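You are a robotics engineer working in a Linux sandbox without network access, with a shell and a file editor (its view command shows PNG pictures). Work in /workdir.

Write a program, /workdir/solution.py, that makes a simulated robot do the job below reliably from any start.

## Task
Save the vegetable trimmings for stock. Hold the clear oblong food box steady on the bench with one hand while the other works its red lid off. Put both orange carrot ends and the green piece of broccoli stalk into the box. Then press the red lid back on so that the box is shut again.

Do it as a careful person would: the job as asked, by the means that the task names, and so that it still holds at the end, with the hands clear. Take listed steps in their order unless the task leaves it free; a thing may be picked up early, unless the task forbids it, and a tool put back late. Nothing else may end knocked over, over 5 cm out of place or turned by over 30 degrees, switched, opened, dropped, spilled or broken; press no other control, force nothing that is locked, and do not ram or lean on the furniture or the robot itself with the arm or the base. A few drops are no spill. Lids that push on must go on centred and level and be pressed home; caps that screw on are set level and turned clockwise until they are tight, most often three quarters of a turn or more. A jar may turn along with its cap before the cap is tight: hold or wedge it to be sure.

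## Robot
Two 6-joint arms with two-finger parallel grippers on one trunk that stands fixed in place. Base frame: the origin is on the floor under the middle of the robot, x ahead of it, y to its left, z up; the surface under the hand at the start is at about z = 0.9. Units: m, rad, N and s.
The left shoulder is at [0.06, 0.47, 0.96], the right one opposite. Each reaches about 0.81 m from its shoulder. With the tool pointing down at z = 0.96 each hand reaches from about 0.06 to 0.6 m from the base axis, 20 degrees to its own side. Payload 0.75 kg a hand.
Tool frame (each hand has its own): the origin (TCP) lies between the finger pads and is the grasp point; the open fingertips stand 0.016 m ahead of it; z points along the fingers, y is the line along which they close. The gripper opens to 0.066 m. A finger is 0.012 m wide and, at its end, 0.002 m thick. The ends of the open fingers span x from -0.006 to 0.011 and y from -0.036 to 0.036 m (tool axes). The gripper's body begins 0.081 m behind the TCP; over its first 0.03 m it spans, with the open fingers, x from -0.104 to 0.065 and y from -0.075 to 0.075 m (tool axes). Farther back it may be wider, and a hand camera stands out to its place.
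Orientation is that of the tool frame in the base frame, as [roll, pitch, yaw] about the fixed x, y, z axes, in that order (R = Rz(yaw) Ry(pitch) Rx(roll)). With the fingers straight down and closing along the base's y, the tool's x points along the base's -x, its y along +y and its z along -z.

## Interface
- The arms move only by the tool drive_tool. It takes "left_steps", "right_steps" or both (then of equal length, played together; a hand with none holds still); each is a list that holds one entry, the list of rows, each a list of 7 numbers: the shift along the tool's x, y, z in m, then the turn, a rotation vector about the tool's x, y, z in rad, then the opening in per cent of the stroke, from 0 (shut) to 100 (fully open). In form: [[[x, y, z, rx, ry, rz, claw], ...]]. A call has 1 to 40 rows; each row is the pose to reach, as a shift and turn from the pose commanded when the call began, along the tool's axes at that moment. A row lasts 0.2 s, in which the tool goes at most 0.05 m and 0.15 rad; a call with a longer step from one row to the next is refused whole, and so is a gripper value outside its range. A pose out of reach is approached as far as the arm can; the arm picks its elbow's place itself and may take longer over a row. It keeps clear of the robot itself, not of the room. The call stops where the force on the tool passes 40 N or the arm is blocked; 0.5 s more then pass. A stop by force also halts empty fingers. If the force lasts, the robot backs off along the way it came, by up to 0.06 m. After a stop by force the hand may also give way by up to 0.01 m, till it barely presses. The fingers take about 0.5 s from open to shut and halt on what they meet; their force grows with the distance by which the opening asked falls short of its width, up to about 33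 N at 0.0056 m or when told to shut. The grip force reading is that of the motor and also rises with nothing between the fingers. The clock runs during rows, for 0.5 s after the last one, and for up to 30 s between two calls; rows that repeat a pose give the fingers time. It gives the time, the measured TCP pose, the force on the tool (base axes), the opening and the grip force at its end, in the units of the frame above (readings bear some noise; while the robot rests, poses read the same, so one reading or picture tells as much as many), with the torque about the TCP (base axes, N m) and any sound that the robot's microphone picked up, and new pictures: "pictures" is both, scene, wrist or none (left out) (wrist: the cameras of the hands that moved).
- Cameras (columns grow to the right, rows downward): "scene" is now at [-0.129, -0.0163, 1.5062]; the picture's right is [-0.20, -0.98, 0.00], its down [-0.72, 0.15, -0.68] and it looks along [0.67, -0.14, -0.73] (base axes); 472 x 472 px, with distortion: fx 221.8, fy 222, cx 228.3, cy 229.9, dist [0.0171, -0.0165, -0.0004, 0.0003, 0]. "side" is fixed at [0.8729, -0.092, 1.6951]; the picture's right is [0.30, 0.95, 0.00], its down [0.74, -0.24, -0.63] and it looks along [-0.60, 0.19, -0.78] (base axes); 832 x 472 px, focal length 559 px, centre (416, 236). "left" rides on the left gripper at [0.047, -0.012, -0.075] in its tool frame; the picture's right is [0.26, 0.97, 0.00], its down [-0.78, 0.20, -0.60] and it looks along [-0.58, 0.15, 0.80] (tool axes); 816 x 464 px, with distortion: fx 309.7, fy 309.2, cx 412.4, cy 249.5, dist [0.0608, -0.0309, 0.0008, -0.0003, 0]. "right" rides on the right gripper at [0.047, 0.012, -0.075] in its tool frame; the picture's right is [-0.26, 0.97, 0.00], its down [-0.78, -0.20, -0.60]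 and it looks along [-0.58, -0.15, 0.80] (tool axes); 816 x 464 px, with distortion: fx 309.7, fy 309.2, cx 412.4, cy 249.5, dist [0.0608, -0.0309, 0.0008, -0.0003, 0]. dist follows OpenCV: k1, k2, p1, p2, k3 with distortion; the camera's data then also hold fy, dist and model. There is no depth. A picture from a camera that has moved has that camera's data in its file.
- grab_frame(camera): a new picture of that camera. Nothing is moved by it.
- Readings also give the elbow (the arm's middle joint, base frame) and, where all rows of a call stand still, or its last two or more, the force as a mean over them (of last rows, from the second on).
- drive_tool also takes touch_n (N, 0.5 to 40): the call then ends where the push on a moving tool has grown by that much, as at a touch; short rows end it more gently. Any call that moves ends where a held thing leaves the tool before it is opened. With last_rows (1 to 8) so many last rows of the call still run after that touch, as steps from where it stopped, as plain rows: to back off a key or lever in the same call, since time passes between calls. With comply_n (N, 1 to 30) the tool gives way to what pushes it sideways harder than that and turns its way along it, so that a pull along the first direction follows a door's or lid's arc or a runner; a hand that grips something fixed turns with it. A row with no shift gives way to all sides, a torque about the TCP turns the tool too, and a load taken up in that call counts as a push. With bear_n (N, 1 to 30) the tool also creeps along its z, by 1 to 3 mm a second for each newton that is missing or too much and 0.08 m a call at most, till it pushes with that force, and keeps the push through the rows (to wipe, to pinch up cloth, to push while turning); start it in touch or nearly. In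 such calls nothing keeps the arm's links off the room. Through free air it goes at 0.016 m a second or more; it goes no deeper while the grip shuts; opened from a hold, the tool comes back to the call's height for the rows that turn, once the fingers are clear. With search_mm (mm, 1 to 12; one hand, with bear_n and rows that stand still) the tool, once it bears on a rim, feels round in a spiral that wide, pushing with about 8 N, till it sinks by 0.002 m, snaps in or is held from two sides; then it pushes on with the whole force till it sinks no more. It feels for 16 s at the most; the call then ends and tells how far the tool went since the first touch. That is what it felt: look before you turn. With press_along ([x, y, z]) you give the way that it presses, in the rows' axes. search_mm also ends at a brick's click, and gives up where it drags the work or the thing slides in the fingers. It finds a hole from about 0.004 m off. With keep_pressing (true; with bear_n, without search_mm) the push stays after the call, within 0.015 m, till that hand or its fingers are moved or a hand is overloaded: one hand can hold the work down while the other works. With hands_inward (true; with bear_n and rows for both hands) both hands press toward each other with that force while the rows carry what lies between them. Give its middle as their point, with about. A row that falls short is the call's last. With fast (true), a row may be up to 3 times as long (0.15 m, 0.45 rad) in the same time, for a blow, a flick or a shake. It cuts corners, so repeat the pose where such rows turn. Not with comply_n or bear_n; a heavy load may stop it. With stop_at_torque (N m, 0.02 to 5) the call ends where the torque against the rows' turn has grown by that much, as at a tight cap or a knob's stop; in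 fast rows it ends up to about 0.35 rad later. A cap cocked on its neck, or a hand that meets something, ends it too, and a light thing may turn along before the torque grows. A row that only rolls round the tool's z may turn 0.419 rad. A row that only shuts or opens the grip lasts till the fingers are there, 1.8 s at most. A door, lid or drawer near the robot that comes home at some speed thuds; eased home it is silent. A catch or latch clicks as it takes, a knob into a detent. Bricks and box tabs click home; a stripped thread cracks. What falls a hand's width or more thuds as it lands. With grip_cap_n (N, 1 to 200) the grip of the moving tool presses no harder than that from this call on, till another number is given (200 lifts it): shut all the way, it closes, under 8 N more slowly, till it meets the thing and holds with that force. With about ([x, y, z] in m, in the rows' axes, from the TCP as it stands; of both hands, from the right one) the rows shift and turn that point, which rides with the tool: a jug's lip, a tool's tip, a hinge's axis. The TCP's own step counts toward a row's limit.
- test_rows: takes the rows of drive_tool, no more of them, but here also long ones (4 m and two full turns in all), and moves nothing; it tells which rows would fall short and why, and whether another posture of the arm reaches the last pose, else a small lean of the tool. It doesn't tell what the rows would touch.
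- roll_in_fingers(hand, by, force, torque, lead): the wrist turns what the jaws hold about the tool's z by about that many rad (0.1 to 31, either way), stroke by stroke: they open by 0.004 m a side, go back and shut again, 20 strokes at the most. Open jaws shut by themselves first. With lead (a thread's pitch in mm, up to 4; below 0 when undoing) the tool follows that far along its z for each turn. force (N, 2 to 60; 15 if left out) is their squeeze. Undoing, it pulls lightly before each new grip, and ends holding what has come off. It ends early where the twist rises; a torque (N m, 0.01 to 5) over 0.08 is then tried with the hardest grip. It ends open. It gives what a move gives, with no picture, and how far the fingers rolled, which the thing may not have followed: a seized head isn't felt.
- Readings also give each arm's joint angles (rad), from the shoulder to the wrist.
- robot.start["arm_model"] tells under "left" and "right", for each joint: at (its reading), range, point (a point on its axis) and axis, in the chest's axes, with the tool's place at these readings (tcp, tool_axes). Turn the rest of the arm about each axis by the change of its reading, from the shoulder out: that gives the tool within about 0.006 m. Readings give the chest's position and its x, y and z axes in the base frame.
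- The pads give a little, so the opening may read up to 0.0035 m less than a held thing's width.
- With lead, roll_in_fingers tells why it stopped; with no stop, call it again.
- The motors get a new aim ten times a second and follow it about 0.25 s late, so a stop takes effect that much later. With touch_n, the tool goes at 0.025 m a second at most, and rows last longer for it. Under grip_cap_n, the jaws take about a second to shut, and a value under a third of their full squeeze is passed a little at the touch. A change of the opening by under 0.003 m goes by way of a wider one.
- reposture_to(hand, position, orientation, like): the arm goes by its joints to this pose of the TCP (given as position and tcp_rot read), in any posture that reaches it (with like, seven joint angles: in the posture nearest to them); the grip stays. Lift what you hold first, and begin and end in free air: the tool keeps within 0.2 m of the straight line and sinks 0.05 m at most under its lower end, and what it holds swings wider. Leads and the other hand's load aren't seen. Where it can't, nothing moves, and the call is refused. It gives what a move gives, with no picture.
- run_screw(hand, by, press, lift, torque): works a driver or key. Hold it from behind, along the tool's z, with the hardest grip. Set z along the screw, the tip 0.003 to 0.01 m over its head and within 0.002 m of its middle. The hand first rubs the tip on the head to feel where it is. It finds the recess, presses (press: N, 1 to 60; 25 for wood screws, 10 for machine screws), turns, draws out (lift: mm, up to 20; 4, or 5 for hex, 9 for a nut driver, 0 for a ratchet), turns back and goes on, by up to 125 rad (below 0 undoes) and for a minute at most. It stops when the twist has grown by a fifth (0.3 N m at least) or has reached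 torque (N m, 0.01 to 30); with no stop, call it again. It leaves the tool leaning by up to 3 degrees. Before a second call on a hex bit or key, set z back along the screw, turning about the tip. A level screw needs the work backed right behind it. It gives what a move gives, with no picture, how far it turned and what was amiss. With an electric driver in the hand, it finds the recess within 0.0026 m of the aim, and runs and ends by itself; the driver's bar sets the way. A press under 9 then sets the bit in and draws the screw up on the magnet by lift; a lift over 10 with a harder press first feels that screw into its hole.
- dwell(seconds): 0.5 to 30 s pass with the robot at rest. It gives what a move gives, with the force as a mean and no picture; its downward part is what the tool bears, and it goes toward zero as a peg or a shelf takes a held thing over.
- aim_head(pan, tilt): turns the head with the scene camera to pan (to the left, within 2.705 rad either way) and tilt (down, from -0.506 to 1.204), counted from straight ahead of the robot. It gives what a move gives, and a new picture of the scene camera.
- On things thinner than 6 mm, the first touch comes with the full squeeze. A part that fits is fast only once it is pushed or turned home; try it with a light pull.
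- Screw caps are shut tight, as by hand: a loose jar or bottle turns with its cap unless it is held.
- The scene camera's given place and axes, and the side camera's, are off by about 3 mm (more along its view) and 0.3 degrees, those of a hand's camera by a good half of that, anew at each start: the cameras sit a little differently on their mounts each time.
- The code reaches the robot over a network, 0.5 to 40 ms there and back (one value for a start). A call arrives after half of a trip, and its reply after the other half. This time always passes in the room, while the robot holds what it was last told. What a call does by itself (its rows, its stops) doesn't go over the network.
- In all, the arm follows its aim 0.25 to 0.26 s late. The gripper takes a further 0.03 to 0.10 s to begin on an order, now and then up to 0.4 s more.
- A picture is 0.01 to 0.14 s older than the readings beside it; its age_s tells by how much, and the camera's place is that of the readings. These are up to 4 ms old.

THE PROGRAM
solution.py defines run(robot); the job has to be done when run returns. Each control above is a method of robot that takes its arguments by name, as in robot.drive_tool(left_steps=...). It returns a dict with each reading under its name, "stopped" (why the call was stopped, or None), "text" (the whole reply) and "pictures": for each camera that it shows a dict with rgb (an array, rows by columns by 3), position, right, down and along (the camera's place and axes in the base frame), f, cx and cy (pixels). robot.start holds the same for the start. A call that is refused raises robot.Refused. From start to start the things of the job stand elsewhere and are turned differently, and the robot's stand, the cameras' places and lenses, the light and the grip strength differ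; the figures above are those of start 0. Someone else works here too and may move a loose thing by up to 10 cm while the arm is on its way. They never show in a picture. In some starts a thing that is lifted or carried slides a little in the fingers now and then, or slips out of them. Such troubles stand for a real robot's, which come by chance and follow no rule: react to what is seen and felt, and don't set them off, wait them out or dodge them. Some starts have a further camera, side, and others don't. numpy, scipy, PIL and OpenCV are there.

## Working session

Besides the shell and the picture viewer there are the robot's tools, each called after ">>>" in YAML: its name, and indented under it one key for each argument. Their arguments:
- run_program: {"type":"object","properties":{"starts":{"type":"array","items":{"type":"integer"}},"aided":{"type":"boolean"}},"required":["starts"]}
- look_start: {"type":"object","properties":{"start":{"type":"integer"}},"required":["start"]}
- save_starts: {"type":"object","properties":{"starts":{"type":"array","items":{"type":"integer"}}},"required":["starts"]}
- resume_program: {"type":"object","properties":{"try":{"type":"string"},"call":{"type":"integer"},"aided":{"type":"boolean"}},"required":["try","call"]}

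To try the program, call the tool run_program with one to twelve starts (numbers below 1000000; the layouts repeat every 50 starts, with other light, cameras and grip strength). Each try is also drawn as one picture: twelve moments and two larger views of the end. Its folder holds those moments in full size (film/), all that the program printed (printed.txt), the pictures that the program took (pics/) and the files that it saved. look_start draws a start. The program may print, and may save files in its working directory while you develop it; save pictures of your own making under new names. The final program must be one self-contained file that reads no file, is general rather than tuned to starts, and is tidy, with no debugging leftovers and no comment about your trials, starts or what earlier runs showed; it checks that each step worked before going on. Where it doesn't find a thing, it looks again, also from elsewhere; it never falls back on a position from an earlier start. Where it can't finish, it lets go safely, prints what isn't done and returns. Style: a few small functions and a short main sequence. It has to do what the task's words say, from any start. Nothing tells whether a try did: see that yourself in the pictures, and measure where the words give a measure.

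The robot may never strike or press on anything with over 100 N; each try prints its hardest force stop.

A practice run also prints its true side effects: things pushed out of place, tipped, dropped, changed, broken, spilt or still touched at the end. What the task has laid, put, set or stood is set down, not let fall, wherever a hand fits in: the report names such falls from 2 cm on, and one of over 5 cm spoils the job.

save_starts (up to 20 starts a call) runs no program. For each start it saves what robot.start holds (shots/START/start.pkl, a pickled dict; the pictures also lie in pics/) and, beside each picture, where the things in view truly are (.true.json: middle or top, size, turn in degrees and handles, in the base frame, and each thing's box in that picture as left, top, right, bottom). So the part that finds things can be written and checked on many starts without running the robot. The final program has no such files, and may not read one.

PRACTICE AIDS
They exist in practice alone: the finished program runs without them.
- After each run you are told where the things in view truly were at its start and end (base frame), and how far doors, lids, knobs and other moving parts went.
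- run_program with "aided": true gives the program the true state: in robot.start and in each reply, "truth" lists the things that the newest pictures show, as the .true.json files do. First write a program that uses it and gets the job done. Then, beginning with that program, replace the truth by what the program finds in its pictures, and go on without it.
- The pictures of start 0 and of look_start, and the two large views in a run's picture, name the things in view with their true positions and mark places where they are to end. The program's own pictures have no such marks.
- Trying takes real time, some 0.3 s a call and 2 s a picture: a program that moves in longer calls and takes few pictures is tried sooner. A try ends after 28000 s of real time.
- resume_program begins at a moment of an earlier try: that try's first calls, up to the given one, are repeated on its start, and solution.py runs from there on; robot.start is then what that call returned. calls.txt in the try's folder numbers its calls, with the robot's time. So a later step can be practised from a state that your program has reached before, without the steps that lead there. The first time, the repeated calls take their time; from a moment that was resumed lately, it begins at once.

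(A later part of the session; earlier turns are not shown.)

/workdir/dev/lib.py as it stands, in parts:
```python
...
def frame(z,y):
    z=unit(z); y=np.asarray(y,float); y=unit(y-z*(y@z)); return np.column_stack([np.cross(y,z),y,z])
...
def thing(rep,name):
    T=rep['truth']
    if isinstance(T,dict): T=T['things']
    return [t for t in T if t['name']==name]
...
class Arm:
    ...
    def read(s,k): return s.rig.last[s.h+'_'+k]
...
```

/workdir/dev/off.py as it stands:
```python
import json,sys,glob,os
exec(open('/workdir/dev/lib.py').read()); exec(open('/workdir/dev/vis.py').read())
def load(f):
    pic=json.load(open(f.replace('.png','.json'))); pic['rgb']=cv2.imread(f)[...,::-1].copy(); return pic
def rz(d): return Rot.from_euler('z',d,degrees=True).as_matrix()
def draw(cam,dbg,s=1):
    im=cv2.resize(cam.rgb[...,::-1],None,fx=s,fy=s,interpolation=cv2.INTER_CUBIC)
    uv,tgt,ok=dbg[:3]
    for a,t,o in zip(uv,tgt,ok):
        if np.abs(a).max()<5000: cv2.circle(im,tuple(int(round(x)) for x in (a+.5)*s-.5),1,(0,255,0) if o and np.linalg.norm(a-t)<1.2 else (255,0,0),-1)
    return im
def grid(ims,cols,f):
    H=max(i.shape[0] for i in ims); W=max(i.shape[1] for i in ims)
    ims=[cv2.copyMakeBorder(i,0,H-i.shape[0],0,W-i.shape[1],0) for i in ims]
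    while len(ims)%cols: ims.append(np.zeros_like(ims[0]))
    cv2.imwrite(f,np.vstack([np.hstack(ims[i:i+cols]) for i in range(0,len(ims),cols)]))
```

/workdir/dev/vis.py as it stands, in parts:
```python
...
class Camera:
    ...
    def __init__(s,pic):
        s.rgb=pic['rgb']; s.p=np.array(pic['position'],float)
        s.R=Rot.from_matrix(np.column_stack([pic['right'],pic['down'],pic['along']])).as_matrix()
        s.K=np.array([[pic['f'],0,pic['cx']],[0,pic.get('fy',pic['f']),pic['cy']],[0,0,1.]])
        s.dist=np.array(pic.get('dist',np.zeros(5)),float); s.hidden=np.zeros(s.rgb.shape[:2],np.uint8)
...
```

```bash
cd /workdir
mkdir -p src; cat > src/a_geometry.py <<'E'
"""Opens the food box, puts the vegetable trimmings in and presses the lid back on.

Units are m, rad and N, or degrees where a name says so. A hand's pose is that of the point
between its fingertips. The box's frame has its origin on the bench under its middle, the lid's
in the middle of its top; x runs along them to the robot's right, y away from the robot.
"""
from collections import namedtuple
from itertools import product

import cv2
import numpy as np
from scipy.optimize import least_squares
from scipy.spatial.transform import Rotation

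UP = np.array([0.0, 0.0, 1.0])
BENCH = 0.9
RIM = 0.061                  # heights over the bench: the open box's rim,
LID_SHUT = 0.068             # the lid's top on the box,
LID_LYING = 0.027            # and the lid's top on the bench
CARRY = BENCH + 0.105        # fingertips this high take a load over the box
STROKE = 0.066
TIP = np.array([0.0032, 0.0, 0.0166])    # the fingertips, seen from the TCP


class Trouble(Exception):
    """A step has not worked; it can be begun again."""


def check(condition, trouble):
    if not condition:
        raise Trouble(trouble)


# ---------------------------------------------------------------------------------- geometry

def turn(vector):
    return cv2.Rodrigues(np.asarray(vector, float))[0]


def turn_deg(x=0, y=0, z=0):
    return Rotation.from_euler("xyz", [x, y, z], degrees=True).as_matrix()


def aim(heading_deg, slope_deg, roll_deg=0):
    """Orientation of fingers that point along a heading and down; unrolled, the camera is below."""
    return turn_deg(y=90 + slope_deg, z=heading_deg) @ turn_deg(z=roll_deg)


class Pose:
    """A position p and an orientation R; @ applies it to another pose or to points."""

    def __init__(self, p=(0, 0, 0), R=np.eye(3)):
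        self.p, self.R = np.array(p, float), R

    def __matmul__(self, other):
        if isinstance(other, Pose):
            return Pose(self @ other.p, self.R @ other.R)
        return np.asarray(other, float) @ self.R.T + self.p

    def inverse(self):
        return Pose(-self.p @ self.R, self.R.T)

    def moved(self, shift=(0, 0, 0), by=(0, 0, 0), about=None):
        """Shifted, and turned by a rotation vector about a point, in the base's axes."""
        about, R = self.p if about is None else about, turn(by)
        return Pose(about + shift + R @ (self.p - about), R @ self.R)

    def backed(self, distance):
        return self @ Pose(-distance * UP)

    def at_height(self, z):
        return Pose([*self.p[:2], z], self.R)

    def way_to(self, other):
        return np.r_[other.p - self.p, Rotation.from_matrix(other.R @ self.R.T).as_rotvec()]

    def distance(self, other):
        """Measured along the bench."""
        return np.linalg.norm(other.p[:2] - self.p[:2])

    @property
    def yaw_deg(self):
        return np.degrees(np.arctan2(self.R[1, 0], self.R[0, 0]))


def on_bench(x, y, yaw_deg=0):
    return Pose([x, y, BENCH], turn_deg(z=yaw_deg))


def oblong(a, b, radius, z=0.0, count=120):
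    """Evenly spaced points round a rounded rectangle of half sides a and b, and their normals."""
    angle = np.radians(np.r_[np.add.outer([0, 90, 180, 270], np.linspace(0, 90, 31)).ravel(), 360])
    sx, sy = np.repeat([(1, 1), (-1, 1), (-1, -1), (1, -1), (1, 1)], [31, 31, 31, 31, 1], axis=0).T
    x, y = sx * (a - radius) + radius * np.cos(angle), sy * (b - radius) + radius * np.sin(angle)
    run = np.r_[0, np.cumsum(np.hypot(np.diff(x), np.diff(y)))]
    x, y, angle = (np.interp((np.arange(count) + 0.5) / count * run[-1], run, v) for v in (x, y, angle))
    return np.column_stack([x, y, 0 * x + z]), np.column_stack([np.cos(angle), np.sin(angle), 0 * x])


def solid(*rings):
    return np.vstack([oblong(*ring, count=36)[0] for ring in rings])


E
cat > src/b_shapes.py <<'E'
# ------------------------------------------------------------------------------------ shapes

Kind = namedtuple("Kind", "name hues_deg points half_sides radius")
Thing = namedtuple("Thing", "kind pose")

CARROT = Kind("carrot end", (12, 42), solid((.016, .016, .016, 0), (.015, .015, .015, .0115),
                                            (.006, .006, .006, .017)), (.016, .016), .016)
STALK = Kind("broccoli stalk", (62, 110), solid((.021, .009, .003, 0), (.0225, .011, .004, .004),
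                                                (.0225, .011, .004, .014), (.021, .009, .003, .018)),
             (.0225, .011), .003)
LID = Kind("lid", (-25, 11), solid((.083, .047, .029, 0), (.085, .0493, .031, -.002),
                                   (.085, .0493, .031, -.017), (.085, .025, .001, -.027)),
           (.085, .0493), .031)
BOX = Kind("box", None, solid((.071, .036, .018, 0), (.085, .0493, .031, LID_SHUT)), (.085, .0493), .02)
TRIMMINGS = {CARROT.name: 2, STALK.name: 1}
BOX_RINGS = (.081, .045, .027, RIM), (.0755, .0395, .0215, RIM), (.069, .033, .017, .002)


def gap(thing, points):
    """How far the points are from the upright prism round a thing; below zero inside it."""
    local = thing.pose.inverse() @ points
    over = np.abs(local[..., :2]) - thing.kind.half_sides + thing.kind.radius
    aside = np.linalg.norm(np.maximum(over, 0), axis=-1) + np.minimum(over.max(-1), 0) - thing.kind.radius
    return np.maximum(aside, local[..., 2] - thing.kind.points[:, 2].max())


def finger_corners(side, opening, depths):
    """A finger's four long edges at these depths behind its tip, in the hand's frame."""
    d = np.asarray(depths)[:, None]
    y = side * (opening / 2 + 0.0002)
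    return [[x, y + side * out, 0] + d * [flare, side * spread, -1]
            for (x, flare), (out, spread) in product(((.0049, .205), (-.0048, -.361)), ((.003, .415), (0, .099)))]


def hand_points(opening):
    """Points on the fingers, on the front of the gripper's body and on its cameras."""
    depths = np.linspace(0, 0.08, 9)
    fingers = [edge for side in (1, -1) for edge in finger_corners(side, opening, depths)]
    rail = list(product((-.035, .03), np.linspace(-.075, .075, 9), [-.097]))
    cameras = list(product(np.linspace(-.107, .062, 10), (-.03, -.01, .01, .03), (-.097, -.12)))
    return np.vstack(fingers + [rail, cameras])


def edge_arrays(edges):
    return np.array(edges, float).transpose(1, 0, 2)


def finger_edges(eye):
    """Like every edge model: points, tangents and outward ways of the outline seen from eye."""
    edges = []
    for side in (1, -1):
        near, _, _, far = finger_corners(side, STROKE, np.linspace(0.002, 0.03, 15))
        edges += [(p, near[1] - near[0], [1, 0, 0]) for p in near]
        edges += [(p, far[1] - far[0], [0, -side, 0]) for p in far]
        edges += [([x, side * 0.0332, 0], [1, 0, 0], [0, -side, 0]) for x in np.linspace(-.0032, .0033, 8)]
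    return edge_arrays(edges)


def box_edges(eye):
    rings = [oblong(*ring, count=70) for ring in BOX_RINGS]
    return edge_arrays([(p, np.cross(UP, n), n) for points, normals in rings for p, n in zip(points, normals)])


def tab_edges(eye, end):
    outer, inner, half = end * 0.0847, end * 0.0835, 0.0252
    x = outer if eye[2] > -0.026 else inner
    edges = [([x, y, -LID_LYING], [0, 1, 0], -UP) for y in np.linspace(-0.9, 0.9, 14) * half]
    return edges + [([inner if y * eye[1] > half else outer, y * half, z - LID_LYING], UP, [0, y, 0])
                    for y in (1, -1) for z in (.0015, .003, .0045, .006)]


def lid_edges(eye):
    skirt, bevel_down, bevel_in = 0.017, 0.0018, 0.0024
    ring, normals = oblong(*LID.half_sides, LID.radius)
    tangents, facing = np.cross(UP, normals), ((eye - ring) * normals).sum(1)
    side_seen, top_seen = facing > 0, eye[2] > 0
    bevel_seen = facing * bevel_down + (eye[2] + bevel_down) * bevel_in > 0
    hem, edges = side_seen & (eye[2] > -skirt), []
    if abs(eye[0]) > 0.088:
        end = np.sign(eye[0])
        hem &= (end * ring[:, 0] < 0.07) | (np.abs(ring[:, 1]) > 0.029)
        edges += tab_edges(eye, end)
    for i in np.flatnonzero(side_seen != np.roll(side_seen, 1)):
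        p = ring[i] + (ring[i - 1] - ring[i]) * facing[i] / (facing[i] - facing[i - 1])
        edges += [(p - UP * share * skirt, UP, normals[i]) for share in (.25, .45, .65, .85)]
    for points, seen in ((ring - UP * bevel_down, side_seen != bevel_seen),
                         (ring - normals * bevel_in, bevel_seen != top_seen)):
        edges += zip(points[seen], tangents[seen], normals[seen] + UP)
    return edge_arrays(edges + [(p - UP * skirt, t, -UP) for p, t in zip(ring[hem], tangents[hem])])


E
cat > src/c_pictures.py <<'E'
# ---------------------------------------------------------------------------------- pictures

class View:
    """A picture, with its colour cast taken out, and the camera that took it."""

    def __init__(self, picture):
        rgb = picture["rgb"].astype(np.float32)
        low, high = rgb.min(-1), rgb.max(-1)
        grey = np.median(rgb[(low > 0.7 * high) & (low > 40) & (high < 235)], axis=0)
        self.rgb = rgb * (grey.mean() / grey).astype(np.float32)
        axes = np.column_stack([picture["right"], picture["down"], picture["along"]])
        self.pose = Pose(picture["position"], Rotation.from_matrix(axes).as_matrix())
        self.focal = np.array([picture["f"], picture.get("fy", picture["f"])])
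        self.centre = np.array([picture["cx"], picture["cy"]])
        self.distortion = np.array(picture.get("dist", np.zeros(5)), float)
        self.hidden = np.zeros(rgb.shape[:2], np.uint8)
        hue, self.saturation, self.value = cv2.split(cv2.cvtColor(self.rgb, cv2.COLOR_RGB2HSV))
        self.hue = (hue + 60) % 360 - 60

    def project(self, points):
        local = self.pose.inverse() @ points
        x, y = np.moveaxis(local[..., :2] / np.maximum(local[..., 2:], 1e-3), -1, 0)
        k1, k2, p1, p2, k3 = self.distortion
        r2 = np.minimum(x * x + y * y, 3.0)
        k = 1 + r2 * (k1 + r2 * (k2 + r2 * k3))
        bent = [x * k + 2 * p1 * x * y + p2 * (r2 + 2 * x * x), y * k + 2 * p2 * x * y + p1 * (r2 + 2 * y * y)]
        return np.stack(bent, -1) * self.focal + self.centre

    def on_plane(self, pixel, z):
        """The point at height z that a pixel shows; None if it looks too flat for that."""
        lens = np.vstack([np.column_stack([np.diag(self.focal), self.centre]), UP])
        ray = self.pose.R @ [*cv2.undistortPoints(np.array([[pixel]], float), lens, self.distortion).ravel(), 1]
        return self.pose.p + ray * (z - self.pose.p[2]) / ray[2] if ray[2] < -0.2 else None

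    def hide(self, points):
        hull = cv2.convexHull(np.clip(self.project(points), -9999, 9999).round().astype(np.int32))
        cv2.fillConvexPoly(self.hidden, hull, 1)
        cv2.polylines(self.hidden, [hull], True, 1, 9)

    def shows(self, pixels, unless=None):
        blocked = self.hidden if unless is None else self.hidden | unless
        u, v = np.moveaxis(np.clip(np.round(pixels), -1, 9999).astype(int), -1, 0)
        height, width = blocked.shape
        return (u > 3) & (u < width - 4) & (v > 3) & (v < height - 4) & (blocked[v % height, u % width] == 0)

    def sample(self, pixels):
        return cv2.remap(self.rgb, pixels.astype(np.float32), None, cv2.INTER_LINEAR, borderMode=cv2.BORDER_REPLICATE)

    def coloured(self, kind):
        low, high = kind.hues_deg
        return (self.hue > low) & (self.hue < high) & (self.saturation > 0.27) & (self.value > 35)


def plan_grid(middle, span, cell):
    """Points of a level square about middle; columns run along the base's x, rows along its y."""
    x, y = np.meshgrid(*[np.arange(-span, span + cell / 2, cell)] * 2)
    return middle + np.stack([x, y, 0 * x], -1)


def redness(rgb):
    return (rgb[..., 0] - rgb[..., 1:].mean(-1)) / (rgb.sum(-1) + 25)


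def leaves_red(inner, outer):
    a, b = redness(inner), redness(outer)
    return (a - b) * (a > 0.1) * (b < 0.6 * a) / 0.06


def leaves_dark(inner, outer):
    a, b = np.sqrt(inner.max(-1)), np.sqrt(outer.max(-1))
    return (b - a) * (a < 9.5) / 1.5


def changes_shade(inner, outer):
    return np.minimum(np.abs((inner - outer).mean(-1)) / 3, 6)


def find_steps(view, pixels, normals, reach, contrast):
    """How far along each normal the clearest step in colour lies, and whether there is one."""
    along, half = np.arange(-reach - 3, reach + 3.01, 0.5), 5
    middles, rows = along[half:-half], np.arange(len(pixels))
    lines = view.sample(pixels[:, None] + normals[:, None] * along[:, None])
    steps = contrast(lines[:, :-2 * half], lines[:, 2 * half:])
    best = np.argmax(steps * np.exp(-0.3 * (middles / reach) ** 2), axis=1)
    window = lines[rows[:, None], best[:, None] + np.arange(2 * half + 1)]
    window = window - window[:, -2:].mean(1, keepdims=True)
    inner = window[:, :2].mean(1, keepdims=True)
    share = np.clip((window * inner).sum(-1) / ((inner ** 2).sum(-1) + 1e-6), 0, 1)
    return middles[best] + (share.sum(1) - half - 0.5) / 2, steps[rows, best] > 1


Fit = namedtuple("Fit", "hits share pose")


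def fit_edges(view, model, contrast, guess, spread, reaches, about=None, nudge=(0, 0, 0)):
    """Moves guess, which may be off by spread (m, rad), till the model's edges lie on the picture's."""
    x, prior = np.r_[nudge, 0, 0, 0.0], np.repeat(spread, 3) ** -2.0

    def placed(x):
        return guess.moved(x[:3], x[3:], about)

    for reach in reaches:
        pose = placed(x)
        points, tangents, outward = model(pose.inverse() @ view.pose.p)
        pixels = view.project(pose @ points)
        along, out = (view.project(pose @ (points + 1e-4 * way)) - pixels for way in (tangents, outward))
        normals = along[:, ::-1] * [1, -1] / (np.linalg.norm(along, axis=1, keepdims=True) + 1e-12)
        normals *= np.sign((normals * out).sum(1, keepdims=True))
        offsets, found = find_steps(view, pixels, normals, reach, contrast)
        targets = pixels + normals * offsets[:, None]
        found &= view.shows(targets)
        if found.sum() < 10:
            return Fit(0, 0, guess)

        def misses(x):
            return ((view.project(placed(x) @ points) - targets) * normals).sum(1)[found]

        for scale in np.maximum(reach / np.array([4, 6, 8, 10]), 0.6):
            miss = misses(x)
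            slopes = np.column_stack([(misses(x + step) - miss) / 1e-5 for step in np.eye(6) * 1e-5])
            weighted = slopes.T * 0.25 / (1 + (miss / scale) ** 2)
            x = x - np.linalg.solve(weighted @ slopes + np.diag(prior), weighted @ miss + prior * x)
    hits = (np.abs(miss) < 1.2).sum()
    return Fit(hits, hits / max(view.shows(pixels).sum(), hits, 1), placed(x))


def fit_outline(view, kind, outline, guess, spread):
    """Fits a shape to the free sides of a patch of colour; None unless they match."""
    ways = oblong(1, 1, 1, count=24)[1][:, :2]
    extent = outline @ ways.T
    covers = (view.value < 55) | (view.saturation > 0.4)
    free = view.shows(outline[extent.argmax(0)] + 3 * ways, unless=covers)
    if free.sum() < 10:
        return None

    def misses(x):
        pixels = view.project(guess.moved(x[:3] * spread[:3], x[3:] * spread[3:]) @ kind.points)
        return np.r_[((pixels @ ways.T).max(0) - extent.max(0) - 0.3)[free], x]

    result = least_squares(misses, np.zeros(6), loss="soft_l1", max_nfev=30)
    miss, size = np.sqrt(np.mean(result.fun[:-6] ** 2)), np.ptp(extent, axis=0).mean()
    pose = guess.moved(result.x[:3] * spread[:3], result.x[3:] * spread[3:])
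    return Fit(-result.cost, free.mean(), pose) if miss < 0.6 + 0.035 * size else None


def find_things(view, kind, z, height_spread=0.001, tilt_spread=0.001):
    """All things of a kind in a picture; z is the height at which their frames are expected."""
    spread = np.array([0.2, 0.2, height_spread, tilt_spread, tilt_spread, 3])
    patches = cv2.morphologyEx(view.coloured(kind).astype(np.uint8), cv2.MORPH_OPEN, np.ones((2, 2), np.uint8))
    things = []
    for outline in cv2.findContours(patches, cv2.RETR_EXTERNAL, cv2.CHAIN_APPROX_NONE)[0]:
        area, outline = cv2.contourArea(outline), outline[:, 0] - 0.5
        middle = view.on_plane(outline.mean(0), z)
        if middle is None or area < 8:
            continue
        guesses = [Pose(middle, turn_deg(z=yaw)) for yaw in (-90, -30, -150)[:1 if kind is CARROT else 3]]
        whole = cv2.contourArea(cv2.convexHull(view.project(guesses[0] @ kind.points).astype(np.float32)))
        fits = [fit_outline(view, kind, outline, guess, spread) for guess in guesses if 0.2 < area / whole < 2]
        if any(fits):
            pose = max(filter(None, fits), key=lambda fit: fit.hits).pose
            things.append(Thing(kind, pose @ Pose(R=turn_deg(z=180 * (pose.R[1, 0] > 0)))))
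    return things


def nearest(things, pose):
    return min(things, key=lambda thing: thing.pose.distance(pose), default=None)


def fit_lid(view, guess, about):
    """The lid's exact pose, if it is near guess; about is the point where guess is best."""
    nudges = np.vstack([np.zeros(3), np.eye(3), -np.eye(3)]) * 0.005
    fit = max((fit_edges(view, lid_edges, leaves_red, guess, (0.005, 0.05), (16, 10, 6, 4, 3, 3), about, nudge)
               for nudge in nudges), key=lambda fit: fit.hits)
    return fit.pose if fit.hits > 30 and fit.share > 0.55 else None


def search_rim(view, near):
    """The place within a hand's length of near where edges run most like the box's rim."""
    cell, grid = 0.0015, plan_grid(near.p + RIM * UP, 0.21, 0.0015)
    pixels = view.project(grid)
    shade = cv2.GaussianBlur(view.sample(pixels).mean(-1), (0, 0), 0.8)
    slope = cv2.Sobel(shade, cv2.CV_32F, 1, 0) + 1j * cv2.Sobel(shade, cv2.CV_32F, 0, 1)
    usable = cv2.erode(view.shows(pixels).astype(np.uint8), np.ones((3, 3), np.uint8))
    grain = usable * slope ** 2 / (np.abs(slope) ** 2 + 15 ** 2)     # an edge's direction, without its sign
    points, normals = (np.vstack(part) for part in zip(*[oblong(*ring) for ring in BOX_RINGS[:2]]))
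    best = (-np.inf, near)
    for yaw in range(-180, 0, 3):
        R, stencil = turn_deg(z=yaw), np.zeros((121, 121), complex)
        u, v = (60 + points @ R.T / cell)[:, :2].round().astype(int).T
        stencil[v, u] = (normals @ R.T @ [1, 1j, 0]) ** 2
        score = sum(cv2.filter2D(part(grain).astype(np.float32), -1, part(stencil), borderType=cv2.BORDER_CONSTANT)
                    for part in (np.real, np.imag))
        _, top, _, (u, v) = cv2.minMaxLoc(cv2.GaussianBlur(score, (0, 0), 0.8))
        if top > best[0]:
            best = top, on_bench(*grid[v, u, :2], yaw)
    return best[1]


def fit_box(view, near):
    """The open box's pose, from the faint edges of its flange and floor; None if they are not seen."""
    view.hidden |= cv2.dilate((view.saturation > 0.27).astype(np.uint8), np.ones((7, 7), np.uint8))
    guess = search_rim(view, near)
    sight = (view.pose.p - guess.p) / np.linalg.norm(view.pose.p - guess.p)
    fit = max((fit_edges(view, box_edges, changes_shade, guess, (0.004, 0.012), (4, 3, 2, 2),
                         guess.p + RIM * UP, sight * nudge) for nudge in (0, 0.004, -0.004)), key=lambda fit: fit.hits)
    return fit


def bench_room(view, middle):
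    """Points round middle, and how far each is from anything that is not bare bench."""
    cell, grid = 0.005, plan_grid(on_bench(*middle.p[:2]).p, 0.5, 0.005)
    pixels = view.project(grid)
    rough = cv2.morphologyEx(cv2.GaussianBlur(view.sample(pixels), (0, 0), 0.7), cv2.MORPH_GRADIENT, np.ones((3, 3)))
    plain = (rough.max(-1) < 0.3 * np.median(view.sample(pixels))) & view.shows(pixels)
    areas = cv2.connectedComponents(plain.astype(np.uint8), connectivity=4)[1]
    close = plain & (np.linalg.norm(grid - grid[100, 100], axis=-1) < 0.18)
    bare = areas == np.bincount(areas[close]).argmax()
    return grid, cv2.distanceTransform(bare.astype(np.uint8), cv2.DIST_L2, 5) * cell


E
cat > dev/o2.py <<'E'
import json,sys,glob,os,pickle,time
exec(''.join(open('/workdir/src/'+f).read() for f in sorted(os.listdir('/workdir/src')) if f.endswith('.py')))
np.set_printoptions(precision=4, suppress=True, linewidth=170)
def load(f):
    pic=json.load(open(f.replace('.png','.json'))); pic['rgb']=cv2.imread(f)[...,::-1].copy(); return pic
def grid(ims,cols,f):
    H=max(i.shape[0] for i in ims); W=max(i.shape[1] for i in ims)
    ims=[cv2.copyMakeBorder(i,0,H-i.shape[0],0,W-i.shape[1],0) for i in ims]
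    while len(ims)%cols: ims.append(np.zeros_like(ims[0]))
    cv2.imwrite(f,np.vstack([np.hstack(ims[i:i+cols]) for i in range(0,len(ims),cols)]))
def TRUE(s):
    out={}
    for f in glob.glob(f'/workdir/shots/{s}/pics/*.true.json'):
        for t in json.load(open(f))['things']: out[(t['name'],tuple(t.get('centre',t.get('top',[0,0,0]))))]=t
    return list(out.values())
def bgr(view): return np.clip(view.rgb[...,::-1],0,255).astype(np.uint8).copy()
def dots(im,view,pts,col=(0,255,0),s=1):
    for a in view.project(pts):
        if np.abs(a).max()<5000: cv2.circle(im,tuple(int(round(x)) for x in (a+.5)*s-.5),1 if s>1 else 0,col,-1)
    return im
E
cat > t15.py <<'E'
exec(open('dev/o2.py').read())
ims=[]
for s in range(35):
    st=pickle.load(open(f'shots/{s}/start.pkl','rb')); t0=time.time(); v=View(st['pictures']['scene']); T=TRUE(s); out=[]
    for kind,z,hs,ts in((LID,0.968,0.03,0.001),(CARROT,0.9,0.001,0.001),(STALK,0.9,0.001,0.001)):
        tr=[t for t in T if t['name']==kind.name]; f=find_things(v,kind,z,hs,ts)
        for th in f:
            t=min(tr,key=lambda t:np.linalg.norm(t['centre'][:2]-th.pose.p[:2])); e=(th.pose.p-[*t['centre'][:2],z])*1000
            out.append(f"{kind.name[:3]}{e.round().astype(int)[:3 if kind is LID else 2]}"+('' if kind is CARROT else '%.0f'%((th.pose.yaw_deg-t['yaw']+90)%180-90)))
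        if kind is LID: lid=f[0]
    print(s,' '.join(out),'%.1fs'%(time.time()-t0))
    g,room=bench_room(v,lid.pose); im=np.clip(v.sample(v.project(g))[...,::-1],0,255).astype(np.uint8); im[room>0.045]=im[room>0.045]*[0.5,1,0.5]; im[room==0]=im[room==0]*[0.6,0.6,1]
    ims.append(cv2.resize(im.transpose(1,0,2)[::-1,::-1][10:150],None,fx=1.3,fy=1.3))
grid(ims,7,'v/a.png')
E
python3 t15.py
```

```text
0 lid[-9 -1  4]0 lid[419 436 -87]83 car[-5 -1] 0.2s
1 lid[-9  5 11]-0 lid[398 433 -69]84 lid[1150  743 -135]2 car[1 2] car[2 1] bro[0 1]-2 0.2s
2 lid[-9  9  6]0 lid[395 436 -68]84 car[-2  7] car[-2  7] car[ 329 -230] bro[-3  6]-2 0.2s
3 lid[-3  1  7]0 car[2 0] car[2 2] 0.1s
4 lid[-7  3  8]-0 car[1 3] car[1 5] car[725 774] bro[2 2]3 0.2s
5 lid[-5  3  4]-1 lid[411 436 -79]85 car[-1  2] car[-2  2] 0.2s
6 lid[-4  4 11]-1 lid[410 436 -64]85 car[11  4] car[10  2] bro[8 2]-5 0.2s
7 lid[-5 -1  6]-1 car[ 3 -1] car[ 3 -2] car[ 457 -358] bro[ 2 -3]-1 0.2s
8 lid[-3  5  5]-0 lid[412 434 -76]85 lid[1198  757 -143]5 car[3 2] car[4 2] bro[3 2]-0 0.3s
9 lid[-8  6 12]0 car[3 2] car[3 2] bro[0 2]-5 0.1s
10 lid[0 4 4]0 car[4 3] car[4 3] 0.1s
11 lid[-3  4  4]-0 lid[402 431 -66]84 car[4 3] car[3 3] 0.2s
12 lid[-6  4  6]-0 lid[413 438 -74]84 car[3 4] car[4 3] bro[1 2]-0 0.2s
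13 lid[-7  4  5]-1 lid[396 428 -68]85 car[0 1] car[0 0] car[ 399 -180] bro[-1  0]-3 0.2s
14 lid[-6  0 11]-1 car[6 1] car[ 7 -1] car[1459  660] bro[ 5 -1]-0 0.2s
15 lid[-6 -3  3]-0 car[-2 -4] car[ 0 -3] car[821 157] 0.2s
16 lid[-9  4 11]-0 lid[402 439 -65]85 car[4 5] car[4 4] 0.1s
17 lid[-8  3  5]-1 lid[405 432 -78]85 lid[1187  748 -162]-1 car[-2  0] car[-1  0] 0.2s
18 lid[-12   3  14]0 lid[405 434 -72]85 lid[1162  749 -133]6 car[2 0] car[ 3 -1] bro[ 0 -1]-1 0.2s
19 lid[-4  0  9]-0 lid[408 426 -69]84 lid[1169  730 -129]5 car[ 6 -4] car[ 5 -4] bro[ 4 -4]-1 0.2s
20 lid[-2  0  9]-0 lid[412 435 -72]84 car[ 6 -1] car[ 7 -2] 0.2s
21 lid[-13  -1  11]-0 lid[ 540  496 -184]85 car[-2 -3] car[-1 -4] bro[-3 -3]-6 0.2s
22 lid[-5 -1  8]-0 lid[398 426 -66]85 lid[1473  822 -279]81 car[ 3 -2] car[ 4 -3] bro[ 2 -2]-3 0.2s
23 lid[-7  1  6]1 lid[402 430 -74]84 car[-2 -2] car[-2 -2] 0.2s
24 lid[-11   5   4]0 lid[398 437 -80]85 car[-9  2] car[-8  5] bro[-8  1]2 0.2s
25 lid[-11   2   5]-1 lid[433 443 -98]83 car[-4  0] car[-4  1] 0.2s
26 lid[-6 -3  0]-1 lid[413 430 -85]85 car[-5 -5] car[-5 -4] 0.2s
27 lid[-14   0  12]1 lid[392 426 -67]84 lid[1148  735 -131]1 car[-152 -216] car[-3 -4] car[-1 -4] bro[-3 -3]6 0.2s
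28 lid[-4 -6  5]-0 lid[415 423 -78]84 lid[1184  735 -146]2 car[ 4 -8] car[ 4 -8] bro[-2 -7]-14 0.2s
29 lid[-5  6  8]-1 car[5 4] 0.2s
30 lid[-7  4 15]-0 lid[407 437 -64]85 car[9 5] car[10  2] 0.2s
31 lid[0 0 5]-0 lid[425 436 -84]83 car[ 7 -1] car[ 7 -2] 0.2s
32 lid[-5  2 13]-1 lid[401 431 -61]85 lid[1179  752 -133]1 car[7 1] car[10 -1] bro[6 0]-0 0.2s
33 lid[-6 -3 12]-0 lid[409 429 -69]85 lid[1187  760 -135]6 car[ 5 -4] car[ 8 -4] bro[ 4 -4]-7 0.2s
34 lid[-9 10  7]0 lid[414 441 -78]85 lid[1223  765 -150]6 car[-1  7] car[1 9] bro[-1  6]9 0.2s
```

View /workdir/v/a.png

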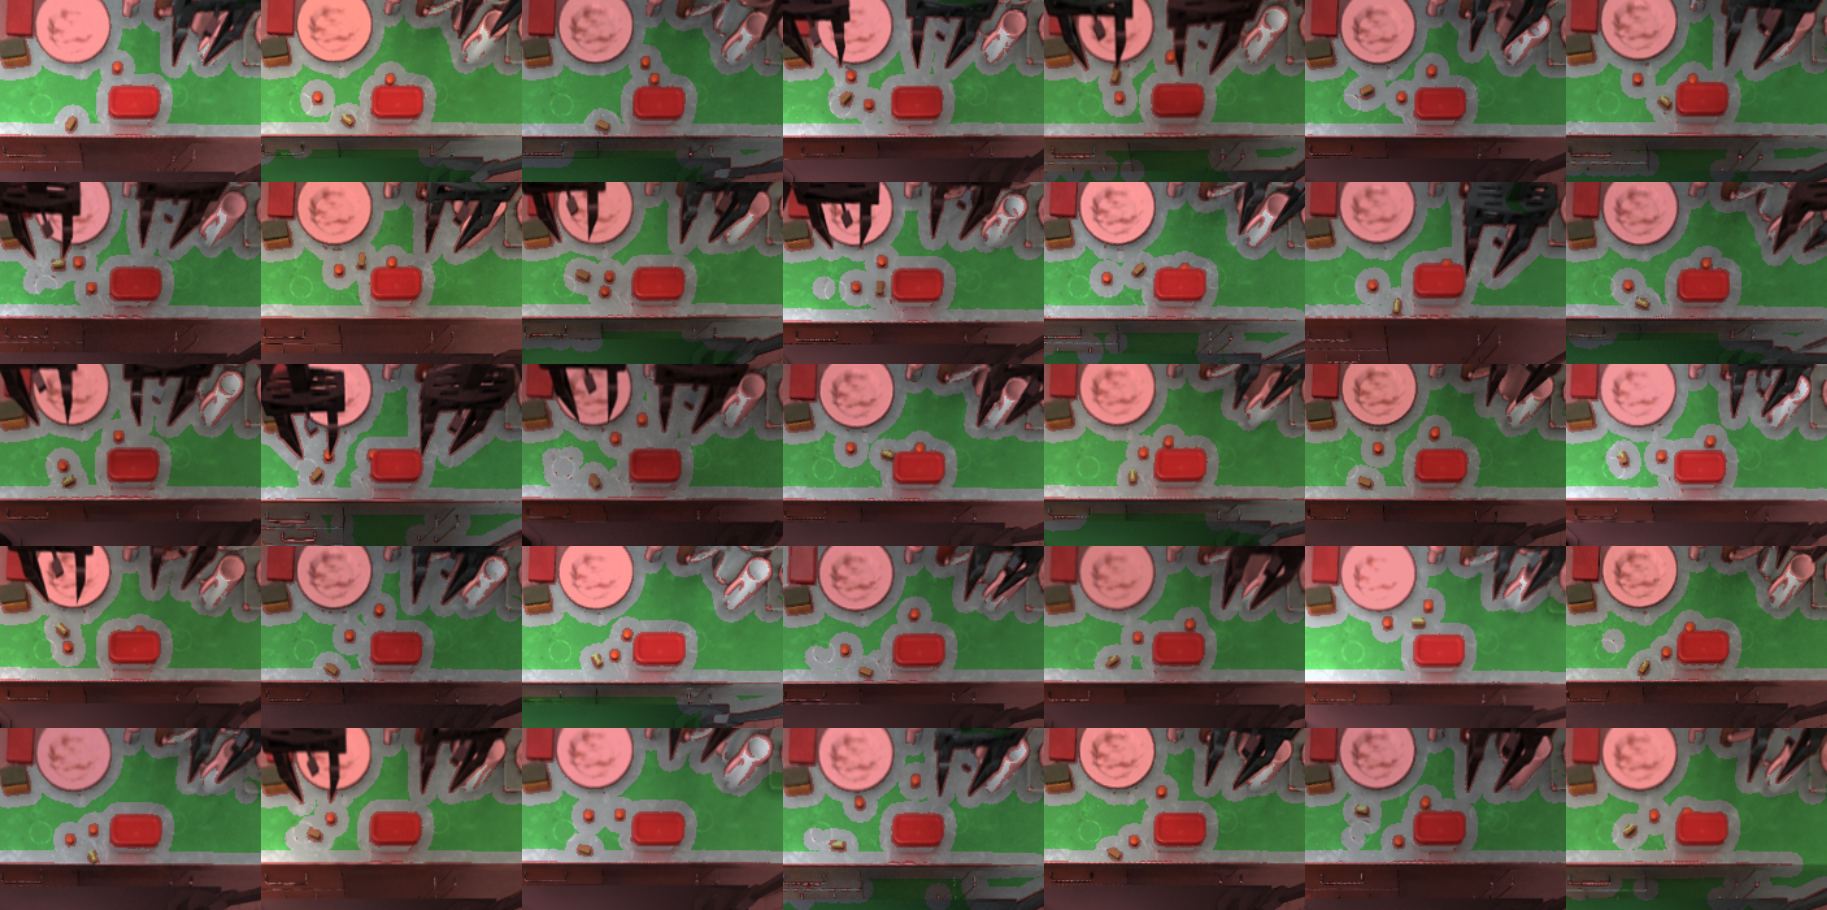

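```bash
cd /workdir && ls && wc -l src/* dev/*
```

```text
dev
lg.sh
lg2.sh
mk.sh
mont.py
pics
runs
shots
solution.py
src
start0
t1.py
t10.py
t11.py
t12.py
t13.py
t14.py
t15.py
t2.py
t3.py
t4.py
t5.py
t6.py
t7.py
t8.py
t9.py
tab.py
v
  103 src/a_geometry.py
   91 src/b_shapes.py
  220 src/c_pictures.py
   80 dev/common.py
   16 dev/e1.py
   27 dev/e10.py
   27 dev/e11.py
   34 dev/e12.py
    9 dev/e13.py
   22 dev/e14.py
   12 dev/e2.py
   14 dev/e3.py
   14 dev/e4.py
   11 dev/e5.py
   15 dev/e6.py
   15 dev/e7.py
   13 dev/e8.py
   12 dev/e9.py
  128 dev/lib.py
   20 dev/o2.py
   16 dev/off.py
   10 dev/seat.py
  100 dev/vis.py
   91 dev/vis_old.py
 1100 total
```

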